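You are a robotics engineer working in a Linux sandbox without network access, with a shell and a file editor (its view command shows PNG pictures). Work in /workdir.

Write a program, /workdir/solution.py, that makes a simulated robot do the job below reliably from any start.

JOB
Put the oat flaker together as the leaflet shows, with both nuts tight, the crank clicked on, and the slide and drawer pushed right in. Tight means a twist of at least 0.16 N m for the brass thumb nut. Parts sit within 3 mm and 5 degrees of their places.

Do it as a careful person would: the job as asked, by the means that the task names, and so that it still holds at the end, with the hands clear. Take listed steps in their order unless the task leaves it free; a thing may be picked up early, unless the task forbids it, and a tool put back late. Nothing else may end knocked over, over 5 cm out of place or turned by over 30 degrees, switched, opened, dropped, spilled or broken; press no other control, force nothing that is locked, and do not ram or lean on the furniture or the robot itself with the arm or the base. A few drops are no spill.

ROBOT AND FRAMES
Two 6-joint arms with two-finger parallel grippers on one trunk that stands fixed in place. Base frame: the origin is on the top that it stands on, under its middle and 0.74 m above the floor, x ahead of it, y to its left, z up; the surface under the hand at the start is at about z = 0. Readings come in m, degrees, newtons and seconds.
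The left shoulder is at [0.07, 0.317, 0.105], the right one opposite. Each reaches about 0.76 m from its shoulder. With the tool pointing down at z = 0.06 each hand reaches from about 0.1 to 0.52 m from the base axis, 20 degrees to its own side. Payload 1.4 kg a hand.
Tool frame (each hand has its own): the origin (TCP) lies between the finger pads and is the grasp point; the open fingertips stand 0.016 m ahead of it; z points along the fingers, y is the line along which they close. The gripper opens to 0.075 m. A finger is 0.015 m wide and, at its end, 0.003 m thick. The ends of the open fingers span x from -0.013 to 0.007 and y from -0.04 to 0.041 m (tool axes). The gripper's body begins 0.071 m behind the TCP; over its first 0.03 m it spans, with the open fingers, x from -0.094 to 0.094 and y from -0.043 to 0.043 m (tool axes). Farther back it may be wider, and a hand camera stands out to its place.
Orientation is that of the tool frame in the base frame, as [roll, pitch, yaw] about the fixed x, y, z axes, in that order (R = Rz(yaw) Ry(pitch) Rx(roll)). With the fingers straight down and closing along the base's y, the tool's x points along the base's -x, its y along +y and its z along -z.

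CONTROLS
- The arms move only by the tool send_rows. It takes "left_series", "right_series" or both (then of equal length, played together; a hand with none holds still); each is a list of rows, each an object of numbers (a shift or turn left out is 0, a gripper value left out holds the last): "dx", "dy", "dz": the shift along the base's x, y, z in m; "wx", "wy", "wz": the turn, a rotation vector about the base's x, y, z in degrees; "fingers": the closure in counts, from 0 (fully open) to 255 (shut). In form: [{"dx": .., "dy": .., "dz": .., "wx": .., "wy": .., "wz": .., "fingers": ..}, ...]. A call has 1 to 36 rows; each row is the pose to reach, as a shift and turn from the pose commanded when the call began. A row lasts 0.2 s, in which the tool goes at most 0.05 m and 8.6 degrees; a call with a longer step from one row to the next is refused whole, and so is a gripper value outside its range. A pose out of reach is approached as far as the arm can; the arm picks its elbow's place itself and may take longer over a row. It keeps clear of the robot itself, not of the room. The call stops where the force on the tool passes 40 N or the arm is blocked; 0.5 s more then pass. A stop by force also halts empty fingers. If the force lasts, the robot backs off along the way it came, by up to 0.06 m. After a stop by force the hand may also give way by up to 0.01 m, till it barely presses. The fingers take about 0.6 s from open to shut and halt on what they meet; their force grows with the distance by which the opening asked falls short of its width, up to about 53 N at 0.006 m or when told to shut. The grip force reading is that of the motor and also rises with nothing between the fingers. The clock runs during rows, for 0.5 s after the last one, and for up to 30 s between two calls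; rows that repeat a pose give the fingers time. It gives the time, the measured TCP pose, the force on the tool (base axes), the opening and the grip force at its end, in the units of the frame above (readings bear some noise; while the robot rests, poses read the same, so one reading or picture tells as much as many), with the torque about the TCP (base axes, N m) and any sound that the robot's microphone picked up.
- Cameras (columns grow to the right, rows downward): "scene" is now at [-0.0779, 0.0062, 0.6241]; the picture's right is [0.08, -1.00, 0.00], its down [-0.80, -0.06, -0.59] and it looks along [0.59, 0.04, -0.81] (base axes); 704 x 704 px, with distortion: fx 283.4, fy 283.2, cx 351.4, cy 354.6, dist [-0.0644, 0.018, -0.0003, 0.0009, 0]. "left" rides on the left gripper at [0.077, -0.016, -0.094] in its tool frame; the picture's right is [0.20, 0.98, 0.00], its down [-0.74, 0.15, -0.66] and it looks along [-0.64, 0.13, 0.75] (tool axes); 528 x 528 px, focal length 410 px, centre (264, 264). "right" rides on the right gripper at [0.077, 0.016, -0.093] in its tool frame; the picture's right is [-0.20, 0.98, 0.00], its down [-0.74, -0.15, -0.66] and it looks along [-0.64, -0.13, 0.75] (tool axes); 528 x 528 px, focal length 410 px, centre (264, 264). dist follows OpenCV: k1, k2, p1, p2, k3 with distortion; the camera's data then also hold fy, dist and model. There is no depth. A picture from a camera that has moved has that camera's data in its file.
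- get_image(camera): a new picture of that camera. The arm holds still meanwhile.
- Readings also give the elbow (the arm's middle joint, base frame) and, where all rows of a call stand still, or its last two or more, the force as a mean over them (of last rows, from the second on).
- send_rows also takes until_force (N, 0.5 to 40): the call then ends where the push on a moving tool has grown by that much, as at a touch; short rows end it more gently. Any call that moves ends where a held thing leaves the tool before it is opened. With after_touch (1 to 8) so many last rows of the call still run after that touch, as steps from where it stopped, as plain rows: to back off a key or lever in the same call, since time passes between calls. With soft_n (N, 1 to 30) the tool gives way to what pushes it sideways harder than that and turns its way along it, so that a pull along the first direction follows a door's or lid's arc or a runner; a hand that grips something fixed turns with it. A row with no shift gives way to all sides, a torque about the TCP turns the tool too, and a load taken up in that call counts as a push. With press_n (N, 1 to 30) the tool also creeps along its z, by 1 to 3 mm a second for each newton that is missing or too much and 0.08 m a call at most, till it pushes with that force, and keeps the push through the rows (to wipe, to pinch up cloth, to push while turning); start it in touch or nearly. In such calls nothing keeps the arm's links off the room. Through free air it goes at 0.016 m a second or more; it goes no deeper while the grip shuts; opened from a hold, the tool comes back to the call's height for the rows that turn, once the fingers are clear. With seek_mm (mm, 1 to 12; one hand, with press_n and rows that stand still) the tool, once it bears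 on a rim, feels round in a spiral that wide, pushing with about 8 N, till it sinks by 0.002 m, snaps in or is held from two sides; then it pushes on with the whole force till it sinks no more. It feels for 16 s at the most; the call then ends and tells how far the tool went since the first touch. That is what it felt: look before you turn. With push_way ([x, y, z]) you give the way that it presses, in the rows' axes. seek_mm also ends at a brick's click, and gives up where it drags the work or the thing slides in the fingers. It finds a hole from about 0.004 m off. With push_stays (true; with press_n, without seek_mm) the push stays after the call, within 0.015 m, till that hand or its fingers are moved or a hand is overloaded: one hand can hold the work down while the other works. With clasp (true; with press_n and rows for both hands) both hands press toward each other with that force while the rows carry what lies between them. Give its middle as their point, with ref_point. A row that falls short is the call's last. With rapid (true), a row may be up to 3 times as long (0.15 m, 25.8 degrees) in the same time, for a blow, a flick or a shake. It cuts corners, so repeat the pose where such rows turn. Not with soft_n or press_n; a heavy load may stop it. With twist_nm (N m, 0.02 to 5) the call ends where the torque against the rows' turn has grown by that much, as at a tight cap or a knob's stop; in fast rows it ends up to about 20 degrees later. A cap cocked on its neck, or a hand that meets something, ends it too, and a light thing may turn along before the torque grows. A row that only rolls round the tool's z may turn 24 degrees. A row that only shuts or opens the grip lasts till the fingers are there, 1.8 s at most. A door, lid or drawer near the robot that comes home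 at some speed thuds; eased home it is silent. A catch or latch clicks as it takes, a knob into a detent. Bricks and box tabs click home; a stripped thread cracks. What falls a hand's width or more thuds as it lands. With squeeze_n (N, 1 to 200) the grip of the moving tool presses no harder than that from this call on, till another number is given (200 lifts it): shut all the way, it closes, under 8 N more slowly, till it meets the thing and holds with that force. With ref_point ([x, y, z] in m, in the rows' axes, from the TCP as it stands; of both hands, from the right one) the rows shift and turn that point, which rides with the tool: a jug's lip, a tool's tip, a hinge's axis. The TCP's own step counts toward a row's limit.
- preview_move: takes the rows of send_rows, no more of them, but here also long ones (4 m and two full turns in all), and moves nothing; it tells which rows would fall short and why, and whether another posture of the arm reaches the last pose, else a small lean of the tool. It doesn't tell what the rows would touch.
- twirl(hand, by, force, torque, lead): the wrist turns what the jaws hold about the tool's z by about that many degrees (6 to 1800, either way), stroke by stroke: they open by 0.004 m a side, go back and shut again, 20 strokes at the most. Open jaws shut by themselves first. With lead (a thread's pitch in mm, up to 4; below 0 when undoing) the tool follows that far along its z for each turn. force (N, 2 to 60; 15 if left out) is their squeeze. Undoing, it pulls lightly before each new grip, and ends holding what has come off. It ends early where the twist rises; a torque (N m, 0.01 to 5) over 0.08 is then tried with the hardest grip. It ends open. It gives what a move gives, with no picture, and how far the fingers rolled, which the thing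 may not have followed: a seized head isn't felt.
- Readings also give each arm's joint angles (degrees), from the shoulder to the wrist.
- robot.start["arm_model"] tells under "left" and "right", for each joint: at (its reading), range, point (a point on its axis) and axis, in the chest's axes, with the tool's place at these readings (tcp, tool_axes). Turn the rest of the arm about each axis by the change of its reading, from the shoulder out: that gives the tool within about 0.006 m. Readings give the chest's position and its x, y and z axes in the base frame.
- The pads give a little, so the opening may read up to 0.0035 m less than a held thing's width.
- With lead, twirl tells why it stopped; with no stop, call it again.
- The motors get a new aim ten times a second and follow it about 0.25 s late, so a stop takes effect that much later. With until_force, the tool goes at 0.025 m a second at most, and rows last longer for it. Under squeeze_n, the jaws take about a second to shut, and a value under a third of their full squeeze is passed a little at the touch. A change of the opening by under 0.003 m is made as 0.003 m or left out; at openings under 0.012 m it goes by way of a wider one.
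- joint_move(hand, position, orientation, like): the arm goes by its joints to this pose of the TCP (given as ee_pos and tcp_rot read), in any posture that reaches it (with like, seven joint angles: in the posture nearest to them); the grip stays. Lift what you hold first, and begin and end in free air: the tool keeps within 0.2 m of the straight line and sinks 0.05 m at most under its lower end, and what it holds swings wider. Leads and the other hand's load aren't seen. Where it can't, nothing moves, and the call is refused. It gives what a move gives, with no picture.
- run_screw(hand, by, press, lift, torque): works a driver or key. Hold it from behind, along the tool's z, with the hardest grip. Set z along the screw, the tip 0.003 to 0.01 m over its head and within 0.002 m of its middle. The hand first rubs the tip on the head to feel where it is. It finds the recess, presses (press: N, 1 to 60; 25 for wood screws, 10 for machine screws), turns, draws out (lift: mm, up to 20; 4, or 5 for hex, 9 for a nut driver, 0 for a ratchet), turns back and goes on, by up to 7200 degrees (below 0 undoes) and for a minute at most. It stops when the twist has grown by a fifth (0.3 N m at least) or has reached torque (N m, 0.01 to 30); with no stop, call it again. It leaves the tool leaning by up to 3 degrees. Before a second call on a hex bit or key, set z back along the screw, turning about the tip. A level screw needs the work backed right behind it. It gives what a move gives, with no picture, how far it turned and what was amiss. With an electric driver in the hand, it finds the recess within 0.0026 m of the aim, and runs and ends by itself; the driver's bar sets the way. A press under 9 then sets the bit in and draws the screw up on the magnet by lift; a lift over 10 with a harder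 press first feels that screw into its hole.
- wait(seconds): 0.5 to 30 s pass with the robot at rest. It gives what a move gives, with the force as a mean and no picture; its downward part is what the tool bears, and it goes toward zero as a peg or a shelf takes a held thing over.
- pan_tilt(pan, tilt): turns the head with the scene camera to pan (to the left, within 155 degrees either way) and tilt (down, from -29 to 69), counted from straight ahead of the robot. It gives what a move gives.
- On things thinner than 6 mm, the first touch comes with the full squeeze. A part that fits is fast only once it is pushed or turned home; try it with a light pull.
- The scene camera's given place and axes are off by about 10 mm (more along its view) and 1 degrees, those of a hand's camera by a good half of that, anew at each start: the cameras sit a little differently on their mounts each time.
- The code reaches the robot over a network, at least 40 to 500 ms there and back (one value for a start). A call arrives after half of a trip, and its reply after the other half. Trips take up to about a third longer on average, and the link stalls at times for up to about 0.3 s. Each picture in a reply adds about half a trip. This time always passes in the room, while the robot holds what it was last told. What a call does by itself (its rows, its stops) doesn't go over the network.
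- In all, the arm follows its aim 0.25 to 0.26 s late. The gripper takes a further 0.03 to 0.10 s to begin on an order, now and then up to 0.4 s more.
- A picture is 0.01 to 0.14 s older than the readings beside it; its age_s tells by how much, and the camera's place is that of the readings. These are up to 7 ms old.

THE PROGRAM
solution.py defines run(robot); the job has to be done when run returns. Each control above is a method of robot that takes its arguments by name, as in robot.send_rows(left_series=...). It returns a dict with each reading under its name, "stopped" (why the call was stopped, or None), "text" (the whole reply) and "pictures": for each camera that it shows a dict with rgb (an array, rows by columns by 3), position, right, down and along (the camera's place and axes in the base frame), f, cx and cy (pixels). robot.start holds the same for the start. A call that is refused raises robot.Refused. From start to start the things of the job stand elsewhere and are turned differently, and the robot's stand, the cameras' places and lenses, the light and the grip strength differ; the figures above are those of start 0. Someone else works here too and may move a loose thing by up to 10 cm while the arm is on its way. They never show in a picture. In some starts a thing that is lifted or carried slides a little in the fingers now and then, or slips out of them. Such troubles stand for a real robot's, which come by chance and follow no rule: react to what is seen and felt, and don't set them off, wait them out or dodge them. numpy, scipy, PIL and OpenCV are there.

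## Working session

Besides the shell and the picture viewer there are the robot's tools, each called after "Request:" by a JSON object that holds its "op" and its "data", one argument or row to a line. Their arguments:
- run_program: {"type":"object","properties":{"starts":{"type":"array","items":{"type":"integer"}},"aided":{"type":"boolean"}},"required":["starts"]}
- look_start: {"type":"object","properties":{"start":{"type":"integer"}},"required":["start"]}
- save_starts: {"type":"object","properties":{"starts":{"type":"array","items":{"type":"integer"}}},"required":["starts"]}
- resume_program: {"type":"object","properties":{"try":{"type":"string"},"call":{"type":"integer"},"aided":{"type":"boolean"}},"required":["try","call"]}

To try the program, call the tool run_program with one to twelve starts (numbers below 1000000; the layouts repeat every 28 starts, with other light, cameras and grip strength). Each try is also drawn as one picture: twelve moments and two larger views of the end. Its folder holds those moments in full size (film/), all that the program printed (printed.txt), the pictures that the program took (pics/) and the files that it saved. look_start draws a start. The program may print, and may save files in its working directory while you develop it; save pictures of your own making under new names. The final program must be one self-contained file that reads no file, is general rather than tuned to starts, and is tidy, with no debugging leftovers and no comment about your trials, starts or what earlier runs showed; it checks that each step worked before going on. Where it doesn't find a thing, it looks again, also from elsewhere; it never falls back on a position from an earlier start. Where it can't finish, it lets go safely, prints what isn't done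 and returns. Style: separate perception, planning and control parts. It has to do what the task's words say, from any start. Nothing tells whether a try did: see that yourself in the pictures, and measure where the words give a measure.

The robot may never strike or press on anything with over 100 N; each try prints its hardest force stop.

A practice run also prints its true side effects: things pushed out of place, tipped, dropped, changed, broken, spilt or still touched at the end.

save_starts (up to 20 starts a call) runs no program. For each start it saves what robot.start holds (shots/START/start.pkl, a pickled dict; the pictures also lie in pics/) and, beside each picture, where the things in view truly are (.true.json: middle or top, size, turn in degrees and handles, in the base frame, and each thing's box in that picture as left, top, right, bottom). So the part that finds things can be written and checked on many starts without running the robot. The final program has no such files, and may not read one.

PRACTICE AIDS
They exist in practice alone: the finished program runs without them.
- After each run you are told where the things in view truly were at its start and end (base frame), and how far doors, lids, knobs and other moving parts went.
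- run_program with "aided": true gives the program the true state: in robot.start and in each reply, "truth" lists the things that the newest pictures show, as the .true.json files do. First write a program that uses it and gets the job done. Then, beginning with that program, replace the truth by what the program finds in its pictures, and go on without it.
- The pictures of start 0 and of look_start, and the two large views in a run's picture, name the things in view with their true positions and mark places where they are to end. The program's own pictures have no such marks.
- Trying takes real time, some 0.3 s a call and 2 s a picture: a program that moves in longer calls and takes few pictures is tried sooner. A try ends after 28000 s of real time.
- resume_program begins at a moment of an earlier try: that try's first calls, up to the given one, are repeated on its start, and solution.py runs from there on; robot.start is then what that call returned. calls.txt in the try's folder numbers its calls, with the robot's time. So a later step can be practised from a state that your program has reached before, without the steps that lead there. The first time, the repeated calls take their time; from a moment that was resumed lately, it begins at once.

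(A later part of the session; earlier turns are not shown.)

```bash
cd /workdir; cat src/h_planning.py
```

```text
# =====================================================================================
# Planning: room around the arms, paths, places to look from, grasps
# =====================================================================================

LINK_SPHERES = np.array([  # link; how far along it and out from it; radius
    (0, 60, 0, 40), (0, 130, 0, 40), (0, 200, 0, 42), (1, 0, 0, 56), (1, 22, 38, 54), (1, 55, 48, 52), (1, 95, 38, 44),
    (1, 135, 28, 44), (1, 175, 18, 44), (1, 215, 9, 46), (2, 0, 0, 48), (2, 35, 40, 40), (2, 74, 0, 40), (2, 74, 40, 40),
    (2, 74, 68, 38)])
LINK_RADII = LINK_SPHERES[:, 3] * MM


def link_points(links):
    """The centres of the spheres that cover an arm, for rows of its shoulder, elbow, pitch joint and wrist."""
    along = np.diff(links, axis=1)
    along /= np.linalg.norm(along, axis=2, keepdims=True)
    across = np.cross(along[:, :1], along[:, 1:2])
    out = np.cross(along, across / np.maximum(np.linalg.norm(across, axis=2, keepdims=True), 1e-9))
    k = LINK_SPHERES[:, 0]
    return links[:, k] + MM * (LINK_SPHERES[:, 1:2] * along[:, k] + LINK_SPHERES[:, 2:3] * out[:, k])


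def placed_points(poses, spheres):
    return np.einsum("nij,sj->nsi", poses[:, :3, :3], spheres[:, :3]) + poses[:, None, :3, 3]


class Space:
    """The room that one arm has: the table, all things but the skipped ones, and the other arm.

    The robot itself keeps its hands well away from its own body; the guarded spheres of the hand and the
    posts are a rough stand-in for that, and the caution is added to them.
    """

    FAR = 0.06
    GUARDED = np.array([(-20, 0, -50, 127), (94, 0, -74, 76), (-65, 0, -117, 134)]) * MM

    def __init__(self, world, arm, skip=(), alone=False, caution=0.0):
        self.arm, self.kin, self.caution = arm, arm.kin, caution
        self.bodies = [(thing.shape, inverse(thing.pose), thing.middle) for thing in world.things
                       if thing.holder is not arm and thing not in skip]
        other = world.other(arm)
        T, links = other.kin.chain(other.joints)
        feet = [(*a.kin.mount[:2, 3], z, 0.06) for a in world.arms for z in (0.02, 0.09)]
        spheres = other.spheres()[other.spheres()[:, 3] > 0.003]
        self.balls = np.array(feet) if alone else np.vstack([
            feet, np.c_[link_points(links)[0], LINK_RADII], np.c_[placed_points(T, spheres)[0], spheres[:, 3]]])
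        self.posts = [(a.kin.mount[:3, 3], 0.088 * Z, 0.0) for a in world.arms]
        self.posts += [(-0.095 * X, 0.7 * Z, -0.005), (0 * X, 0.072 * Z, -0.024)]
        if not alone:
            self.posts.append((links[0, 0], links[0, 1] - links[0, 0], -0.015))

    def guard_gap(self, poses):
        points, gaps = placed_points(poses, self.GUARDED), []
        for foot, span, radius in self.posts:
            nearest = foot + np.clip((points - foot) @ span / (span @ span), 0, 1)[..., None] * span
            gaps.append(np.linalg.norm(points - nearest, axis=2) - self.GUARDED[:, 3] - radius)
        return np.min(gaps, axis=(0, 2)) - self.caution

    def distance(self, points, radii):
        """The least gap for each row of spheres."""
        flat, radii = points.reshape(-1, 3), np.tile(radii, len(points))
        gap = np.minimum(flat[:, 2] - radii, self.FAR)
        tree = cKDTree(flat, balanced_tree=False, compact_nodes=False)
        for shape, back, middle in self.bodies:
            near = np.array(tree.query_ball_point(middle, shape.radius + 2 * self.FAR), int)
            local = apply(back, flat[near])
            beyond = np.maximum(np.maximum(shape.low - local, local - shape.high), 0)
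            close = np.sqrt((beyond * beyond).sum(1)) - radii[near] < gap[near]
            near = near[close]
            gap[near] = np.minimum(gap[near], shape.distance(local[close]) - radii[near])
        low, high = flat.min(0) - 2 * self.FAR, flat.max(0) + 2 * self.FAR
        for ball in self.balls[((self.balls[:, :3] > low - 0.06) & (self.balls[:, :3] < high + 0.06)).all(1)]:
            away = flat - ball[:3]
            gap = np.minimum(gap, np.sqrt((away * away).sum(1)) - radii - ball[3])
        return gap.reshape(len(points), -1).min(1)

    def gaps(self, joints, spheres):
        """For each row of joints, the least gap that the arm has with these spheres for its hand, and its guard gap."""
        T, links = self.kin.chain(joints)
        hand, arm = placed_points(T, spheres), link_points(links)
        gap = self.distance(np.concatenate([hand, arm[:, 2:]], 1), np.r_[spheres[:, 3], LINK_RADII[2:]])
        for k in range(4):
            lengths = np.linalg.norm(hand - arm[:, k, None], axis=2)
            gap = np.minimum(gap, (lengths - spheres[:, 3]).min(1) - LINK_RADII[k])
        return np.c_[gap, self.guard_gap(T)]

    def room(self, joints, spheres):
        """The two gaps in one figure, in which a small guard gap is a drawback but no bar."""
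        gap, guard = self.gaps(joints, spheres).T
        return np.minimum(gap, np.interp(guard, [-0.1, -0.04, 0, 0.025, 0.07], [-0.01, 0.0005, 0.002, 0.01, self.FAR]))


class PathPlanner:
    """Finds joint paths for one arm, whose hand and load are given as spheres in the tool frame."""

    def __init__(self, space, spheres, random):
        self.space, self.kin, self.spheres, self.random = space, space.kin, spheres, random

    def gaps(self, joints):
        return self.space.gaps(joints, self.spheres)

    @staticmethod
    def _line(a, b):
        return a + (b - a) * np.linspace(0, 1, int(np.abs((b - a) * [1, 1, 1, 0.7, 0.6, 0.4]).max() / 1.5) + 2)[:, None]

    def path(self, start, goal, margin):
        """Joint rows from start to goal that keep the margin, save where they leave and arrive."""
        ends = np.array([start, goal])
        end_gaps, end_tips = self.gaps(ends) - 0.003, self.kin.chain(ends)[0][:, :3, 3]
        caution = np.array([0, self.space.caution])

        def clear(rows):
            away = np.linalg.norm(self.kin.chain(rows)[0][:, None, :3, 3] - end_tips, axis=2)
            near_ends = (end_gaps + (0.2 + 8 * caution) * away[..., None]).min(1)
            return (self.gaps(rows) >= np.minimum([margin, margin + 0.014], near_ends)).all(1)

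        def free(a, b):
            rows = self._line(a, b)
            return clear(rows[1::5]).all() and clear(rows).all()

        if free(start, goal):
            return self._line(start, goal)
        points = self._via_points(start, goal)
        route = self._shortest([start, goal, *points[clear(points)]], free)
        return None if route is None else np.vstack([self._line(a, b) for a, b in zip(route, route[1:])])

    def _via_points(self, start, goal):
        found = []
        for q in (start, goal):
            T = self.kin.tool_pose(q)
            ways = (-T[:3, 2], Z, -X, X, Y, -Y)
            joints, slack = self.kin.solve([pose(d * way) @ T for way in ways for d in (0.02, 0.05, 0.1)])
            found += list(joints[slack > 0])
        for part in np.linspace(0, 1, 5):
            q = start + part * (goal - start)
            found += [q - [0, up, bend, 0, 0, 0] for up, bend in ((8, 8), (15, 5), (5, 20), (20, 25), (35, 10), (25, -15))]
            found += list(q + self.random.normal([0, -12, -12, 0, 0, 0], [15, 15, 15, 15, 10, 10], (5, 6)))
        found = np.clip(found, self.kin.low + 2, self.kin.high - 2)
        found[:, 2] = np.maximum(found[:, 2], 32)
        return found

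    @staticmethod
    def _shortest(nodes, free):
        """Cheapest route from node 0 to node 1; edges are only tested when a route needs them."""
        nodes = np.array(nodes)
        cost = np.linalg.norm((nodes[:, None] - nodes) * [1, 1, 1, 0.6, 0.6, 0.4], axis=2) + 5
        tested = set()
        for _ in range(300):
            total, before = dijkstra(cost, indices=0, return_predecessors=True)
            if not np.isfinite(total[1]):
                return None
            route = [1]
            while route[-1] != 0:
                route.append(before[route[-1]])
            for edge in zip(route, route[1:]):
                if edge not in tested and not free(nodes[edge[0]], nodes[edge[1]]):
                    cost[edge] = cost[edge[::-1]] = 0
                    break
                tested.update((edge, edge[::-1]))
            else:
                return nodes[route[::-1]]
        return None


VIEW_TURNS = np.array([turn(Z, yaw) @ turn(Y, -pitch) @ turn(X, lean) @ FINGERS_DOWN for yaw in range(-180, 180, 15)
                       for pitch in range(-30, 61, 10) for lean in range(-45, 46, 15)])


def viewpoints(world, arm, target, distance, elevation, azimuth=None, room=0.02, skip=(), limit=3):
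    """Tool poses from which the hand's camera sees the target, the best first.

    The camera should look down by the elevation and, if one is given, toward the azimuth.
    """
    ranges = distance * np.array([1.0, 1.15, 1.35])
    poses = np.repeat(VIEW_TURNS, len(ranges), axis=0)
    ranges = np.tile(ranges, len(VIEW_TURNS))
    sight = poses[:, :3, :3] @ arm.camera[:3, :3] @ unit([0, -0.17, 1])
    eyes = target - sight * ranges[:, None]
    poses[:, :3, 3] = eyes - poses[:, :3, :3] @ arm.camera[:3, 3]
    q, slack = arm.kin.solve(poses)
    cost = np.abs(np.degrees(np.arcsin(-sight[:, 2])) - elevation) + 60 * (ranges / distance - 1)
    cost += 0.04 * np.abs(q - arm.joints).sum(1) + 0.1 * np.abs(q[:, 4] - 90)
    if azimuth is not None:
        cost += 0.7 * np.abs(wrap(np.degrees(np.arctan2(sight[:, 1], sight[:, 0])) - azimuth))
    order = np.flatnonzero(slack > 3)
    order = order[np.argsort(cost[order])]
    space, spheres, found = Space(world, arm), arm.spheres(), []
    hiding = Space(world, arm, skip, alone=True)
    for batch in np.array_split(order, max(1, len(order) // 25)):
        if len(batch) == 0 or len(found) >= limit:
            break
        batch = batch[space.room(q[batch], spheres) > room]
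        for i in batch:
            line = eyes[i] + np.linspace(0, 0.88, 25)[:, None] * (target - eyes[i])
            if len(found) < limit and hiding.distance(line[None], np.zeros(len(line)))[0] > 0.004:
                found.append(poses[i])
    return found


def paced(kin, joints, room):
    """Thins a dense joint path out to rows of one time step each, shorter where there is little room."""
    poses = kin.chain(joints)[0]
    moves = np.diff(poses[:, :3, 3], axis=0)
    turned = Rotation.from_matrix(poses[1:, :3, :3] @ poses[:-1, :3, :3].transpose(0, 2, 1)).magnitude()
    lengths = np.maximum(np.linalg.norm(moves, axis=1), 0.33 * turned)
    time = np.r_[0, np.cumsum(lengths / np.clip(0.012 + 0.9 * np.minimum(room[1:], room[:-1]), 0.012, 0.044) + 1e-9)]
    ticks = np.linspace(0, time[-1], int(time[-1]) + 2)[1:]
    return np.stack([np.interp(ticks, time, column) for column in joints.T], 1)


class Stop:
    """A pose of a thing where it is taken or left.

    way is the shift that takes the thing or the open hand clear of there, and gap is how far each finger opens.
    The route lists poses that the thing passes through in the hand, the farthest first, and the mouth
    is a point that the hand's camera should see from the first of them.
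    """

    def __init__(self, place, way, gap, route=None, mouth=None):
        self.place, self.way, self.gap, self.mouth = place, np.asarray(way, float), gap, mouth
        self.route = route or [pose(way) @ place]

    def admits(self, tools):
        return np.ones(len(tools), bool)

    def backed_off(self, tools, part=1.0):
        """Tool poses moved along the way, save that an open hand goes backward instead of across its fingers."""
        across = (tools[..., :3, 1] @ self.way)[..., None]
        ways = self.way - across * tools[..., :3, 1] - np.abs(across) * tools[..., :3, 2]
        moved = np.array(tools)
        moved[..., :3, 3] += part * norm(self.way) * ways / (np.linalg.norm(ways, axis=-1, keepdims=True) + 1e-9)
        return moved


Move = collections.namedtuple("Move", "arm grasp source target")


def table_stop(thing, place):
    height = np.ptp(apply(place, thing.shape.corners)[:, 2])
    return Stop(place, Z * (0.012 + min(height, 0.022)), 0.006)


class Grasping:
    """Rates the grasps of one thing, for one arm."""

    def __init__(self, world, arm, thing):
        self.arm, self.kind = arm, thing.kind
        self.space = Space(world, arm, [thing], alone=True)
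        self.known = {}

    def costs(self, stop):
        """What each grasp costs at a stop, as far as is known; infinite where it cannot be done."""
        if stop not in self.known:
            tools = stop.place @ self.kind.grasps
            q, slack = self.arm.kin.solve(tools)
            camera = tools[:, 2] @ self.arm.nominal_camera[:, 3]
            guard = self.space.guard_gap(tools)
            able = (slack > 2.5) & (camera > 0.022) & (guard > -0.04) & stop.admits(tools)
            for T in self.arm.refused:
                able &= (np.abs(tools - T)[:, :3] * [4, 4, 4, 22]).max(axis=(1, 2)) > 1
            for poses in [place @ self.kind.grasps for place in stop.route] + [stop.backed_off(tools)]:
                slack[able] = np.minimum(slack[able], self.arm.kin.solve(poses[able])[1])
                able &= slack > 2.5
            lean = np.degrees(np.arccos(np.clip(-tools[:, 2, 2], -1, 1)))
            cost = self.kind.costs / 2 + 0.3 * np.maximum(10 - slack, 0) + 0.02 * np.abs(q[:, 4] - 90) + 0.03 * lean
            cost += 20 * max(0.0, norm((stop.place - self.arm.kin.mount)[:2, 3]) - 0.42) + 200 * np.maximum(-guard, 0)
            if stop.mouth is not None:
                cameras = stop.route[0] @ self.kind.grasps @ self.arm.nominal_camera
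                sight = stop.mouth - cameras[:, :3, 3]
                cost += 6 * ((sight * cameras[:, :3, 2]).sum(1) < 0.8 * np.linalg.norm(sight, axis=1))
            self.known[stop] = np.where(able, cost, np.inf), set()
        return self.known[stop][0]

    def check(self, stop, grasp):
        """Adds the cost for want of room to one grasp; tells whether that was still to do."""
        costs, checked = self.known[stop]
        if grasp in checked:
            return False
        checked.add(grasp)
        tool = stop.place @ self.kind.grasps[grasp]
        joints = self.arm.kin.solve([stop.backed_off(tool, part) for part in (0, 0.3, 0.6, 1)])[0]
        room = self.space.room(joints, self.arm.spheres(self.kind.widths[grasp] + 2 * stop.gap)).min()
        if room > 0 and len(stop.route) > 1:
            joints = self.arm.kin.solve(np.array(stop.route) @ self.kind.grasps[grasp])[0]
            room = min(room, self.space.room(joints, self.arm.spheres(self.kind.widths[grasp])).min())
        costs[grasp] += np.inf if room < 0.0005 else 1500 * max(0.003 - room, 0) + 150 * max(0.01 - room, 0)
        return True

    def able(self, stop, grasps=None):
        """Whether any of the grasps can be done at a stop."""
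        costs = self.costs(stop)
        for grasp in np.argsort(costs) if grasps is None else grasps:
            if np.isfinite(costs[grasp]):
                self.check(stop, grasp)
                if np.isfinite(costs[grasp]):
                    return True
        return False


def cheapest_moves(graspings, source, targets, halts=(), limit=np.inf, direct=True):
    """The cheapest chain of moves from the source to a target, by way of halts on the table; or None."""
    if not targets or not any(grasping.able(source) for grasping in graspings):
        return None
    stops = [source, *halts, *targets]
    first_target, size = 1 + len(halts), len(graspings[0].kind.grasps)

    def row(k):
        return np.concatenate([grasping.costs(stops[k]) for grasping in graspings])

    costs = np.array([row(k) for k in range(len(stops))])
    links = np.array([(costs + costs[k]).min(1) for k in range(len(stops))]) + 10
    for _ in range(1200):
        links[first_target:] = np.inf
        links[0, first_target:] += 0 if direct else np.inf
        total, before = dijkstra(links, indices=0, return_predecessors=True)
        chain = [first_target + int(np.argmin(total[first_target:]))]
        if not total[chain[0]] < limit:
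            return None
        while chain[0] != 0:
            chain.insert(0, before[chain[0]])
        moves, changed = [], set()
        for a, b in zip(chain, chain[1:]):
            which, grasp = divmod(int(np.argmin(costs[a] + costs[b])), size)
            moves.append(Move(graspings[which].arm, grasp, stops[a], stops[b]))
            changed.update(k for k in (a, b) if graspings[which].check(stops[k], grasp))
        if not changed:
            return moves
        for k in changed:
            costs[k] = row(k)
            links[k] = links[:, k] = (costs + costs[k]).min(1) + 10
    return None


def free_spots(world, thing, count, shunned):
    """Points on the table, within easy reach and apart from each other and the shunned ones, where a thing has room."""
    spots = np.array([(x, y, 0.0) for x in np.arange(0.14, 0.47, 0.02) for y in np.arange(-0.5, 0.51, 0.02)])
    for point in shunned:
        spots = spots[np.linalg.norm((spots - point)[:, :2], axis=1) > 0.15 + thing.shape.radius]
    others = [other for other in world.things if other is not thing]
    others += [obstacle(world.frame.place, (-100, 70), (-155, -80), (0, 130))]
    room = np.min([other.distance(spots + z * Z) for other in others for z in (0.005, 0.05, 0.1)], 0) - thing.shape.radius
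    reach = np.array([np.linalg.norm(spots - arm.kin.mount[:3, 3], axis=1) for arm in world.arms])
    merit = np.minimum(room, 0.08) - 0.5 * np.abs(reach.min(0) - 0.3) + 0.03 * (reach.max(0) < 0.42)
    merit[(room < 0.012) | (reach.min(0) < 0.2)] = -np.inf
    chosen = []
    while len(chosen) < count and np.isfinite(merit.max()):
        chosen.append(spots[np.argmax(merit)])
        merit[np.linalg.norm(spots - chosen[-1], axis=1) < 0.1] = -np.inf
    return chosen


def table_halts(world, thing, poses, shunned=()):
    """Stops on the table for a thing that is to lie in one of these ways."""
    return [table_stop(thing, thing.kind.at(spot, yaw, lying)) for spot in free_spots(world, thing, 6, shunned)
            for lying in poses for yaw in thing.kind.yaws(lying, 22.5)]


def toppling_poses(thing):
    """Poses, short of a quarter turn from a tumbled thing's, from which it falls into one that is nearer to upright."""
    kind, up = thing.kind, thing.place[2, :3]
    poses = {tuple(T[2, :3].round()): T for T in (lying @ alike for lying in kind.lying for alike in kind.alike)}
    return [on_table(kind.shape, T @ turn(np.cross(up, T[2, :3]), 20)) for T in poses.values()
            if abs(up @ T[2, :3]) < 0.5 and (T[2, :3] - up) @ kind.lying[0][2, :3] > 0.5]


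def plan_moves(world, thing, targets):
    """Moves that bring a loose thing to a target, setting it down on the way if need be, or else begin to right it."""
    graspings = [Grasping(world, arm, thing) for arm in world.arms]
    source, toppling = table_stop(thing, thing.place), toppling_poses(thing)
    return (cheapest_moves(graspings, source, targets, limit=26)
            or cheapest_moves(graspings, source, targets, table_halts(world, thing, thing.kind.halting))
            or cheapest_moves(graspings, source, table_halts(world, thing, toppling)))


def plan_removal(world, thing, point):
    """The move that sets a loose thing down well away from a point, as a list; or None."""
    graspings = [Grasping(world, arm, thing) for arm in world.arms]
    halts = table_halts(world, thing, thing.kind.lying[:1], shunned=[point])
    return cheapest_moves(graspings, table_stop(thing, thing.place), halts)


def blockers(world, thing, targets):
    """The loose parts, lightest first, but for any one of which a thing could be taken to a target."""
    near = [other for other in world.movable() if 0 < norm(other.middle - thing.middle) < other.shape.radius + 0.15]
    for other in sorted(near, key=lambda each: WEIGHTS[each.kind.name]):
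        world.things.remove(other)
        moves = plan_moves(world, thing, targets)
        world.things.append(other)
        if moves:
            yield other


def shoves(world, thing):
    """Pushes along the table that leave a thing easier to grasp, the best first: where they begin, and their strokes."""
    graspings = [Grasping(world, arm, thing) for arm in world.arms]
    points = np.maximum(apply(thing.place, thing.shape.spheres[:, :3]), [-1, -1, 0.004])
    spots, rated = np.array(free_spots(world, thing, 6, ())), []
    for way in (T[:3, 0] for T in turns(Z, 22.5)):
        start = thing.middle * [1, 1, 0] + 0.008 * Z + way * (((points - thing.middle) @ way).min() - 0.012)
        for length in (0.015, 0.03, 0.05, 0.08):
            if graspings[0].space.distance(points[None] + length * way, np.zeros(len(points)))[0] < 0.001:
                break
            stops = [table_stop(thing, spun(thing, yaw, length * way)) for yaw in (-30, 0, 30)]
            ease = sum(any(grasping.able(stop) for grasping in graspings) for stop in stops)
            remote = np.linalg.norm(spots - thing.middle - length * way, axis=1).min(initial=1)
            rated.append((ease - 5 * remote, start, (length + 0.01) * way))
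    return [row[1:] for row in sorted(rated, key=lambda row: -row[0])]


def plan_retaking(world, thing, seat):
    """Moves that take a part which sits badly and put it into its seat anew; or None."""
    graspings = [Grasping(world, arm, thing) for arm in world.arms]
    return cheapest_moves(graspings, Stop(thing.place, seat.way, seat.gap), [seat])


def stops_in_reach(world, thing, stops):
    """The stops that a held thing can be taken to as it is held, the best first."""
    grasping = Grasping(world, thing.holder, thing)
    return sorted((stop for stop in stops if grasping.able(stop, [thing.grasp])),
                  key=lambda stop: grasping.costs(stop)[thing.grasp])


def turning_strokes(world, nut, step=8):
    """The arm, and its tool poses in the nut's frame, for the longest clockwise stroke round a nut."""
    best = (-np.inf, None, None)
    for arm in world.arms:
        space = Space(world, arm, [nut], alone=True)
        outward = np.degrees(np.arctan2(*(nut.middle - arm.kin.mount[:3, 3])[1::-1])) - yaw_of(nut.place)
        for lean in (10, 15, 20, 25, 30, 35):
            grasp = shift(z=0.008) @ turn(Y, -lean) @ FINGERS_DOWN @ shift(z=-FINGERTIP)
            tools = np.array([turn(Z, outward - angle) @ grasp for angle in np.arange(-7, 8) * step])
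            joints, slack = arm.kin.solve(nut.place @ tools)
            able = (slack > 4) & (space.room(joints, arm.spheres(0.034)) > 0.002)
            runs, count = ndimage.label(able)
            if count:
                tools = tools[runs == np.argmax(np.bincount(runs[able]))]
                best = max(best, (len(tools) * step - lean, arm, tools), key=lambda row: row[0])
    return best[1:]


def in_the_way(world, zone, places, but):
    """The loose parts that a shape would come close to in any of some poses."""
    points = placed_points(np.array(places), zone.spheres).reshape(-1, 3)
    return [thing for thing in world.movable() if thing is not but and thing.distance(points).min() < 0.008]


PUSH_POINT = np.array([0.001, 0, FINGERTIP])
PUSH_TURNS = np.array([turn(Z, yaw) @ turn(Y, -pitch) @ FINGERS_DOWN @ turn(Z, roll) for yaw in range(-180, 180, 15)
                       for pitch in range(5, 91, 10) for roll in range(-180, 180, 30)])


def pushing_poses(world, thing, point, stroke, way, most):
    """Arms with their tool poses from which shut fingertips can push a point of a thing by the stroke; the best first.

    The hand comes from as far off as the way says, and slants against the stroke by so much at the most.
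    """
    slant = np.degrees(np.arccos(np.clip(PUSH_TURNS[:, :3, 2] @ unit(stroke), -1, 1)))
    tools, slant = pose(point) @ PUSH_TURNS[slant <= most] @ pose(-PUSH_POINT), slant[slant <= most]
    found = []
    for arm in world.arms:
        spheres, able, cost = arm.spheres(0), np.arange(len(tools)), slant.copy()
        around, pushed = Space(world, arm, [thing], alone=True), spheres[spheres[:, 2] < 0.005]
        for step in (0 * stroke, stroke, stroke / 2, way):
            joints, slack = arm.kin.solve(pose(step) @ tools[able])
            able, joints = able[slack > 5], joints[slack > 5]
            if len(able):
                room = around.room(joints, spheres)
                own = placed_points(inverse(thing.pose) @ tools[able], pushed)
                own = (thing.shape.distance(own.reshape(-1, 3)).reshape(len(able), -1) - pushed[:, 3]).min(1)
                cost[able] += 800 * np.maximum(0.012 - room, 0) + 0.5 * np.maximum(12 - slack[slack > 5], 0)
                able = able[(room > 0.003) & (own > 0.002)]
        found += [(cost[k], arm, tools[k]) for k in able]
    return [row[1:] for row in sorted(found, key=lambda row: row[0])[:3]]
```

```bash
cd /workdir; cat src/j_skills.py src/i_control.py
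```

```text
# =====================================================================================
# Control: travelling and looking
# =====================================================================================


ASIDE, BEHIND = (85, -5, 85, 60, 90, 0), (135, 20, 60, 80, 90, 0)


class Motion:
    """Takes the arms through free air."""

    def __init__(self, robot):
        self.robot = robot
        self.left, self.right = self.arms = Arm(robot, "left"), Arm(robot, "right")
        self.world = World(self.arms)
        self.margin, self.watcher, self.random = 0.04, None, np.random.default_rng(0)

    @staticmethod
    def must(stopped):
        if stopped:
            raise Trouble("an arm was stopped: " + stopped)

    def carried_spheres(self, arm, opening=None):
        spheres, load = arm.spheres(max(arm.opening, opening or 0)), self.world.load(arm)
        spheres = spheres[(spheres[:, 3] > 0.0055) | (spheres[:, 2] > 0.012) | (np.abs(spheres[:, 2]) < 0.003)]
        if load is None:
            return spheres
        return np.vstack([spheres, np.c_[apply(load.grip, load.shape.spheres[:, :3]), load.shape.spheres[:, 3]]])

    def path(self, arm, joints, opening, caution):
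        """Rows of joints that lead to the given ones, and the opening in each: it changes where there is room."""
        planner = PathPlanner(Space(self.world, arm, caution=caution), self.carried_spheres(arm, opening), self.random)
        for margin in self.margin * np.array([1, 0.5, 0.25]):
            rows = planner.path(arm.aim, joints, margin)
            if rows is not None:
                rows = paced(arm.kin, rows, planner.gaps(rows)[:, 0])
                roomy = np.argmax(np.minimum(planner.gaps(rows)[:, 0], 0.01))
                return rows, [None] * roomy + [opening] * (len(rows) - roomy)
        return None, None

    def travel_joints(self, arm, goals, opening=None):
        """Goes to the first of some rows of joints, provided that the arm can go on through the others."""
        for caution in (0, 0.02, 0.04):
            rows, openings = self.path(arm, goals[0], opening, caution)
            if rows is None:
                log("no path", arm.side, caution)  #D
                break
            if arm.allows(np.vstack([rows, goals])):
                arm.trail = np.vstack([arm.aim, rows])
                self.must(arm.play(rows, openings))
                if opening is not None and abs(arm.opening - min(opening, Arm.FULL_OPENING)) > 0.004:
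                    arm.fingers(opening)
                return arm.anchor()
        arm.refused += list(arm.kin.chain(goals)[0])
        raise Barred("the %s arm has no way there" % arm.side)

    def travel(self, arm, T, opening=None, beyond=()):
        """Takes a hand to a pose; the other arm makes room, unless one of the two is to watch the other."""
        if self.watcher is None:
            self.park(self.world.other(arm))
        if norm(difference(arm.goal, T) * [1, 1, 1, 0.003, 0.003, 0.003]) > 0.12:
            arm.correction = np.zeros(6)
        self.travel_joints(arm, arm.joints_for([T, *beyond]), opening)

    def park(self, arm, postures=(ASIDE, BEHIND)):
        """Folds an arm away into the first of the postures, unless it is in one of them."""
        postures = [np.array(posture, float) * [1 if arm is self.left else -1, 1, 1, 1, 1, 1] for posture in postures]
        if all(np.abs(arm.aim - joints).max() > 3 for joints in postures):
            arm.correction = np.zeros(6)
            try:
                self.travel_joints(arm, postures[:1])
            except Barred:
                self.retrace(arm)
                self.travel_joints(arm, postures[:1])

    def retrace(self, arm):
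        """Takes an arm that is hemmed in back the way that it came, as far as that is still free."""
        rows = np.vstack([np.linspace(arm.aim, arm.trail[-1], 4), arm.trail[-2::-1]])
        gaps = Space(self.world, arm).gaps(rows, self.carried_spheres(arm))[:, 0]
        free = np.argmin(np.r_[gaps > min(0.0, gaps[0] - 0.003), False])
        log("retrace", arm.side, len(rows), free, gaps * 1e3)  #D
        self.must(arm.play(rows[:free]))

    def rise(self):
        """Draws both hands up and back from where they begin, before anything is known of the table."""
        for arm in self.arms:
            arm.play(np.linspace(arm.aim, np.r_[arm.aim[0], ASIDE[1:]], 12)[1:], Arm.FULL_OPENING)
            self.park(arm, [BEHIND])

    def nearer_arms(self, point):
        return sorted(self.arms, key=lambda arm: norm(arm.kin.mount[:3, 3] - point))


class Looking(Motion):
    """Brings the cameras to bear on things."""

    def __init__(self, robot):
        super().__init__(robot)
        self.cameras = Cameras(robot, self.world)

    def look(self, arm, target, distance, elevation, azimuth=None, skip=()):
        """A picture of the target by a hand's camera, or None if that hand has no view of it."""
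        opening = None if self.world.load(arm) else Arm.FULL_OPENING
        for T in viewpoints(self.world, arm, target, distance, elevation, azimuth, self.margin, skip):
            try:
                self.travel(arm, T, opening)
            except Trouble:
                continue
            return self.cameras.of_hand(arm)
        return None

    def overview(self, pan=0):
        for arm in self.arms:
            self.park(arm, [BEHIND])
        return self.cameras.of_head(pan)

    def take_stock(self, pan):
        """Finds out anew what stands where; gives the picture that shows the most of it."""
        picture = self.overview(pan)
        self.world.forget()
        Stocktaking(self.world, picture).find_all()
        for side in BOTH:
            if any(map(self.world.missing, SET_OUT)):
                Stocktaking(self.world, self.overview(pan + 25 * side)).find_all()
        self.world.things.append(obstacle(shift(self.world.table[1, 0]), (40, 100), (-900, 900), (0, 900)))
        return picture

    def survey(self):
        """Finds the frame, learns from it how the arms and the cameras differ from their readings, and takes stock."""
        self.rise()
        for pan in (0, 12, -12):
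            self.world.frame = None
            picture = self.take_stock(pan)
            self.world.frame = next(iter(self.world.named("frame")), None)
            if self.world.frame and self.calibrate():
                self.cameras.align_head(picture)
                return self.take_stock(pan)
        raise Trouble("the frame cannot be made out")

    def calibrate(self):
        """Looks at the frame from several sides with each hand, to learn where the hands truly are; tells if it could."""
        calibration, frame = Calibration(self.world), self.world.frame
        for arm, side in zip(self.arms, BOTH):
            self.margin, mounted = 0.045, 0.0
            for distance, elevation, azimuth in ((0.26, 35, 45), (0.2, 25, 80), (0.2, 55, 120), (0.2, 15, 15),
                                                 (0.3, 55, 70), (0.17, 25, 45), (0.2, 50, 0)):
                picture = self.look(arm, apply(frame.place, [0, 0, 0.09]), distance, elevation, -side * azimuth, [frame])
                if picture is None:
                    continue
                if mounted < 0.85:
                    mounted, arm.camera = max((mounted, arm.camera), camera_on_hand(arm, picture), key=lambda p: p[0])
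                    picture = self.cameras.of_hand(arm)
                spreads = np.array([0.008] * 3 + [2.5] * 3)
                support, T = find_anyhow(picture, FRAME, inverse(picture.pose) @ frame.place, spreads, 90)
                if support > 0.55:
                    calibration.add(arm, T)
                    self.margin = 0.035
            if len(calibration.sightings[arm]) < 3:
                return False
        self.margin = 0.02
        return True

    def locate(self, thing, reach=0.03, most=180):
        """Looks at a loose thing from nearby, and fixes its pose and those of its neighbours."""
        for arm in self.nearer_arms(thing.middle):
            picture = self.look(arm, thing.middle, 0.14 + 1.5 * thing.shape.radius, 50, skip=[thing])
            found = picture and find_on_table(self.world, picture, thing, reach, most)
            if found: show(found, "locate " + thing.kind.name)  #D
            if found and found.support[thing] > 0.5 and found.count[thing] > 60:
                found.accept()
                thing.tumbled = False
                self.refresh_near(picture, thing)
                if thing.kind.name != "hopper" or self.find_slot(thing, picture):
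                    return
        self.world.lose(thing)
        raise Trouble("the %s is not where it lay" % thing.kind.name)

    def find_slot(self, hopper, picture):
        """Settles at which end the hopper has its slot; but for that it looks the same both ways round."""
        views = [(arm, end) for arm in self.nearer_arms(hopper.middle) for end in BOTH]
        views.sort(key=lambda view: view[1] * hopper.place[:3, 0] @ unit(hopper.middle - view[0].kin.mount[:3, 3]))
        while True:
            for end in BOTH * (picture is not None):
                darkness = slot_darkness(self.world, picture, hopper, end)
                log("slot", end, darkness)  #D
                if darkness is not None and not 0.1 < darkness < 0.25:
                    if (darkness > 0.1) == (end > 0):
                        hopper.place = hopper.place @ turn(Z, 180)
                    return True
            if not views:
                return False
            arm, end = views.pop(0)
            slot = apply(hopper.place, [0.048 * end, 0, 0.022])
            picture = self.look(arm, slot, 0.2, 30, yaw_of(hopper.place) + 90 * (1 + end))
            if picture is not None:
                find_again(self.world, picture, hopper).accept()

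    def refresh_near(self, picture, thing):
        for other in self.world.things:
            loose = other.kind.name in KINDS and other is not self.world.frame and not other.fitted and not other.holder
            if loose and other is not thing and norm(other.middle - thing.middle) < other.shape.radius + 0.15:
                found = Adjustment(self.world, [picture], {other: ON_TABLE}, reaches=(24, 10, 5, 3, 2, 2))
                if found.support[other] > 0.55 and found.count[other] > 40 and norm(found.moved(other)) < 0.025:
                    other.place = found.poses[other]

    def search(self, kind, last_seen=None):
        """Looks for a missing thing: where it was last seen, from the head, and behind what stands tall."""
        count = len(self.world.named(kind.name))

        def found_in(picture):
            if picture is not None:
                Stocktaking(self.world, picture).find([kind], tumbled=kind.name not in STANDS, least=0.9)
            return len(self.world.named(kind.name)) > count

        def found_near(spot):
            return any(found_in(self.look(arm, spot * [1, 1, 0] + 0.02 * Z, 0.28, 65)) for arm in self.nearer_arms(spot))

        picture = self.overview()
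        if found_in(picture) or last_seen is not None and found_near(last_seen):
            return True
        tall = [thing for thing in self.world.things if thing.kind.name in KINDS and 0.04 < thing.top < 0.26]
        tops = [thing.middle * [1, 1, 0] + Z * thing.top for thing in sorted(tall, key=lambda each: -each.top)]
        return any(found_near(picture.on_table(picture.project(apply(inverse(picture.pose), top)))) for top in tops)

    def sight(self, thing, *anchors):
        """Fixes where a held thing is in the hand, and where the hand is against the anchors."""
        pictures = [self.cameras.of_hand(arm) for arm in (thing.holder, self.watcher) if arm]
        seen = find_in_hand(self.world, pictures, thing, anchors)
        show(seen, "sight")  #D
        return seen.support[thing]

    def look_at_seat(self, arm, seat, point, farther=1.0):
        """A picture of a point at a seat, from the side of the flaker that the arm is on; or None."""
        distance, elevation, azimuth = seat.view or (0.17, 35, 55)
        azimuth = yaw_of(self.world.frame.place) + (azimuth if arm is self.right else -azimuth)
        near = [thing for thing in self.world.things if thing.distance(point[None])[0] < 0.025]
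        picture = self.look(arm, point, farther * distance, elevation, azimuth, near)
        if picture is not None:
            align(self.world, picture, seat.base)
        return picture

    def watch(self, thing, seat):
        """Has the free hand look on as a held part goes into its seat, from where it is not in the way."""
        arm, self.watcher = thing.holder, self.world.other(thing.holder)
        tools = [place @ inverse(thing.grip) for place in (*map(seat.at, seat.entry), seat.place)]
        rows = arm.joints_for(tools + [seat.backed_off(tools[-1])])
        for farther in (1.0, 1.3, 1.6):
            if self.look_at_seat(self.watcher, seat, seat.mouth - 0.005 * seat.inward, farther) and arm.allows(rows):
                return
        self.watcher = None
        self.park(self.world.other(arm))

    def inspect(self, thing, seat, arms=(), out=0.0):
        """Tells whether a part sits well, as seen by these arms from where they are or else from the side."""
        def views():
            if arms:
                yield [self.cameras.of_hand(arm) for arm in arms]
            self.watcher = None
            for arm in self.nearer_arms(thing.middle):
                yield list(filter(None, [self.look_at_seat(arm, seat, thing.middle)]))

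        seen = False
        for pictures in filter(None, views()):
            found = find_in_seat(self.world, pictures, thing, seat)
            show(found, "inspect")  #D
            if found.support[thing] > 0.45 and found.count[thing] > 25:
                seen = found.accept()
                log("error", thing.kind.name, difference(seat.home, thing.place) * U)  #D
                if seat.holds(thing, out):
                    return True
        if not seen:
            self.world.lose(thing)
            raise Trouble("the %s is not in its place" % thing.kind.name)
        return False

    def steady(self, arm, *anchors):
        """Fixes where an empty hand is against the anchors."""
        align(self.world, self.cameras.of_hand(arm), *anchors)
# =====================================================================================
# Control: one arm, with its friction and its errors made up for
# =====================================================================================


class Trouble(Exception):
    """A step has failed; it may be worth trying again."""


class Barred(Trouble):
    """An arm has no way to a pose, and has not moved."""


class Arm:
    """Poses here are where the tool truly is, as far as the cameras have shown."""

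    FRICTION = np.array([0.23, 0.34, 0.45, 0.41, 0.33, 0.28])
    BACKLASH = np.array([0.13, 0.02, 0.0, 0.0, 0.0, 0.02])
    STIFFNESS = np.array([80, 80, 80, 10, 10, 10.0])
    FULL_OPENING = 0.075

    def __init__(self, robot, side):
        self.robot, self.side = robot, side
        self.nominal = Kinematics(robot.start["arm_model"][side])
        self.kin = Kinematics(self.nominal.description, Kinematics.USUAL_ERRORS)
        self.heading, self.trend, self.correction = np.zeros((3, 6))
        self.weight, self.centre, self.refused, self.snapped = 0.0, np.zeros(3), [], False
        self.note(robot.start)
        self.nominal_camera = self.camera = inverse(self.read_pose) @ camera_pose(robot.start["pictures"][side])
        self.command, self.aim, self.trail, self.adrift = self.read_pose, self.joints, self.joints[None], np.inf

    def note(self, reply):
        rotation = Rotation.from_euler("xyz", reply[self.side + "_tcp_rot"], degrees=True).as_matrix()
        self.read_pose = pose(reply[self.side + "_ee_pos"], rotation)
        self.force = np.array(reply[self.side + "_ft_force"])
        self.torque = np.array(reply[self.side + "_wrist_torque"])
        self.opening, self.reply = reply[self.side + "_width"], reply
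        self.snapped |= "snap" in str(reply.get("heard"))

    @property
    def joints(self):
        return self.nominal.solve(self.read_pose)[0][0] - self.BACKLASH * self.trend

    @property
    def pose(self):
        return displaced(self.kin.tool_pose(self.joints), self.correction)

    @property
    def goal(self):
        """The pose that the arm was last sent to."""
        return displaced(self.kin.tool_pose(self.aim), self.correction)

    @property
    def twist(self):
        """The torque that holds back the tool's roll: the mean of its reading and of what the joint's lag tells."""
        lag = np.radians(self.aim[5] - self.joints[5]) * self.trend[5]
        return (self.STIFFNESS[5] * lag + abs(self.torque @ self.read_pose[:3, 2])) / 2

    def spheres(self, opening=None):
        opening = self.opening if opening is None else min(opening, self.FULL_OPENING)
        return hand_spheres(int(round(opening / MM)), int(self.nominal_camera[1, 3] / MM))

    def joints_for(self, poses):
        joints, slack = self.kin.solve([displaced(T, -self.correction) for T in poses])
        if slack.min() < -5:
            raise Trouble("the %s arm cannot reach" % self.side)
        return np.clip(joints, self.kin.low + 0.5, self.kin.high - 0.5)

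    def bracing(self, joints, force, point):
        """By how much the joints' commands must lead for a point of the tool to push with a force."""
        places = self.kin.chain(joints + np.vstack([np.zeros(6), 0.01 * np.eye(6)]))[0] @ np.r_[point, 1]
        levers = (places[1:, :3] - places[0, :3]) / np.radians(0.01)
        return np.degrees(levers @ force / self.STIFFNESS)

    def _commands(self, joints, leads):
        """The poses to send, and for each the row of joints that it belongs to."""
        ahead = []
        for q, lead in zip(joints, leads):
            self.heading, self.trend = np.clip(np.array([self.heading, self.trend]) + (q - self.aim) / 0.12, -1, 1)
            self.aim = q
            ahead.append(q + self.FRICTION * self.heading + lead)
        commands = [(self.command, 0)]
        for k, T in enumerate(self.nominal.chain(ahead)[0]):
            commands += [(step, k) for step in between(commands[-1][0], T, 0.049, 8.4)]
        return commands[1:]

    def _rows(self, poses):
        """Rows that lead through poses; their turns count on past half a turn."""
        steps = [np.zeros(6)]
        for T in poses:
            step = difference(self.command, T)
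            steps.append(min(step, step - np.r_[0, 0, 0, 360 * unit(step[3:])], key=lambda each: norm(each - steps[-1])))
        return [dict(zip(("dx", "dy", "dz", "wx", "wy", "wz"), map(float, step))) for step in steps[1:]]

    def allows(self, joints):
        """Whether the robot would go through rows of joints; it keeps the arms away from itself."""
        picked = np.unique(np.linspace(len(joints) - 1, 0, 36).astype(int))
        rows = self._rows(self.nominal.chain(joints[picked])[0])
        try:
            text = self.robot.preview_move(**{self.side + "_series": rows})["text"]
        except self.robot.Refused:
            return False
        if "fall short" in text: log("preview", len(joints), text[:5], text[text.find("("):][:100])  #D
        return "fall short" not in text

    def play(self, joints, opening=None, forces=None, point=(0, 0, 0), **options):
        """Leads the arm through rows of joints, pushing with the forces; gives the reason if it was stopped."""
        leads = np.zeros((len(joints), 6))
        if forces is not None:
            leads += [self.bracing(q, f, point) for q, f in zip(joints, np.broadcast_to(forces, (len(joints), 3)))]
        if self.weight:
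            leads += [self.bracing(q, self.weight * Z, self.centre) for q in joints]
        grips = [{} if width is None else {"fingers": float(np.clip(255 * (1 - width / self.FULL_OPENING), 0, 255))}
                 for width in np.broadcast_to(opening, len(joints))]
        commands = self._commands(joints, leads)
        for first in range(0, len(commands), 36):
            part = commands[first:first + 36]
            rows = [dict(row, **grips[k]) for row, (_, k) in zip(self._rows(T for T, _ in part), part)]
            stopped = self._send(rows, options)
            self.command, self.adrift = part[-1][0], self.adrift + 1
            if stopped:
                self.count_from_here()
                self.command, self.adrift = self.read_pose, np.inf
                return stopped
        return None

    def _send(self, rows, options):
        try:
            self.note(self.robot.send_rows(**{self.side + "_series": rows}, **options))
        except self.robot.Refused as refusal:
            return "refused (%s)" % refusal
        hindrance = next((key for key in self.reply if "out of reach" in key or "leant on" in key), None)
        if hindrance:
            self.refused.append(self.goal)
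        return self.reply["stopped"] or hindrance

    def count_from_here(self):
        """Has the next move made up for friction from where the joints are, not from where they were sent."""
        self.heading, self.aim = np.zeros(6), self.joints

    def anchor(self):
        """In free air, names the commanded pose outright, since stops and long chains of shifts leave it in doubt."""
        if self.adrift < 8:
            return
        angles = Rotation.from_matrix(self.command[:3, :3]).as_euler("xyz", degrees=True)
        try:
            self.note(self.robot.joint_move(hand=self.side, position=self.command[:3, 3].tolist(),
                                            orientation=angles.tolist(), like=list(self.reply[self.side + "_joint angles"])))
            self.adrift = 0
        except self.robot.Refused:
            pass

    def through(self, poses, **options):
        return self.play(self.joints_for(poses), **options)

    def line(self, T, step=0.02, **options):
        return self.through(between(self.goal, T, step, 300 * step), **options)

    def fingers(self, opening, **options):
        return self.play([self.aim], opening, **options)

    def settle(self, T, **options):
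        """Moves straight to a pose, slowly at the end so that the joints do not overshoot."""
        self.count_from_here()
        step = difference(T, self.goal)
        length = max(norm(step[:3]), norm(step[3:]) / 400, 1e-6)
        left = [d for d in (0.0, 0.002, 0.005, 0.01, 0.018, *np.arange(0.03, length, 0.02)) if d < length]
        return self.through([displaced(T, step * d / length) for d in left[::-1]], **options)
```

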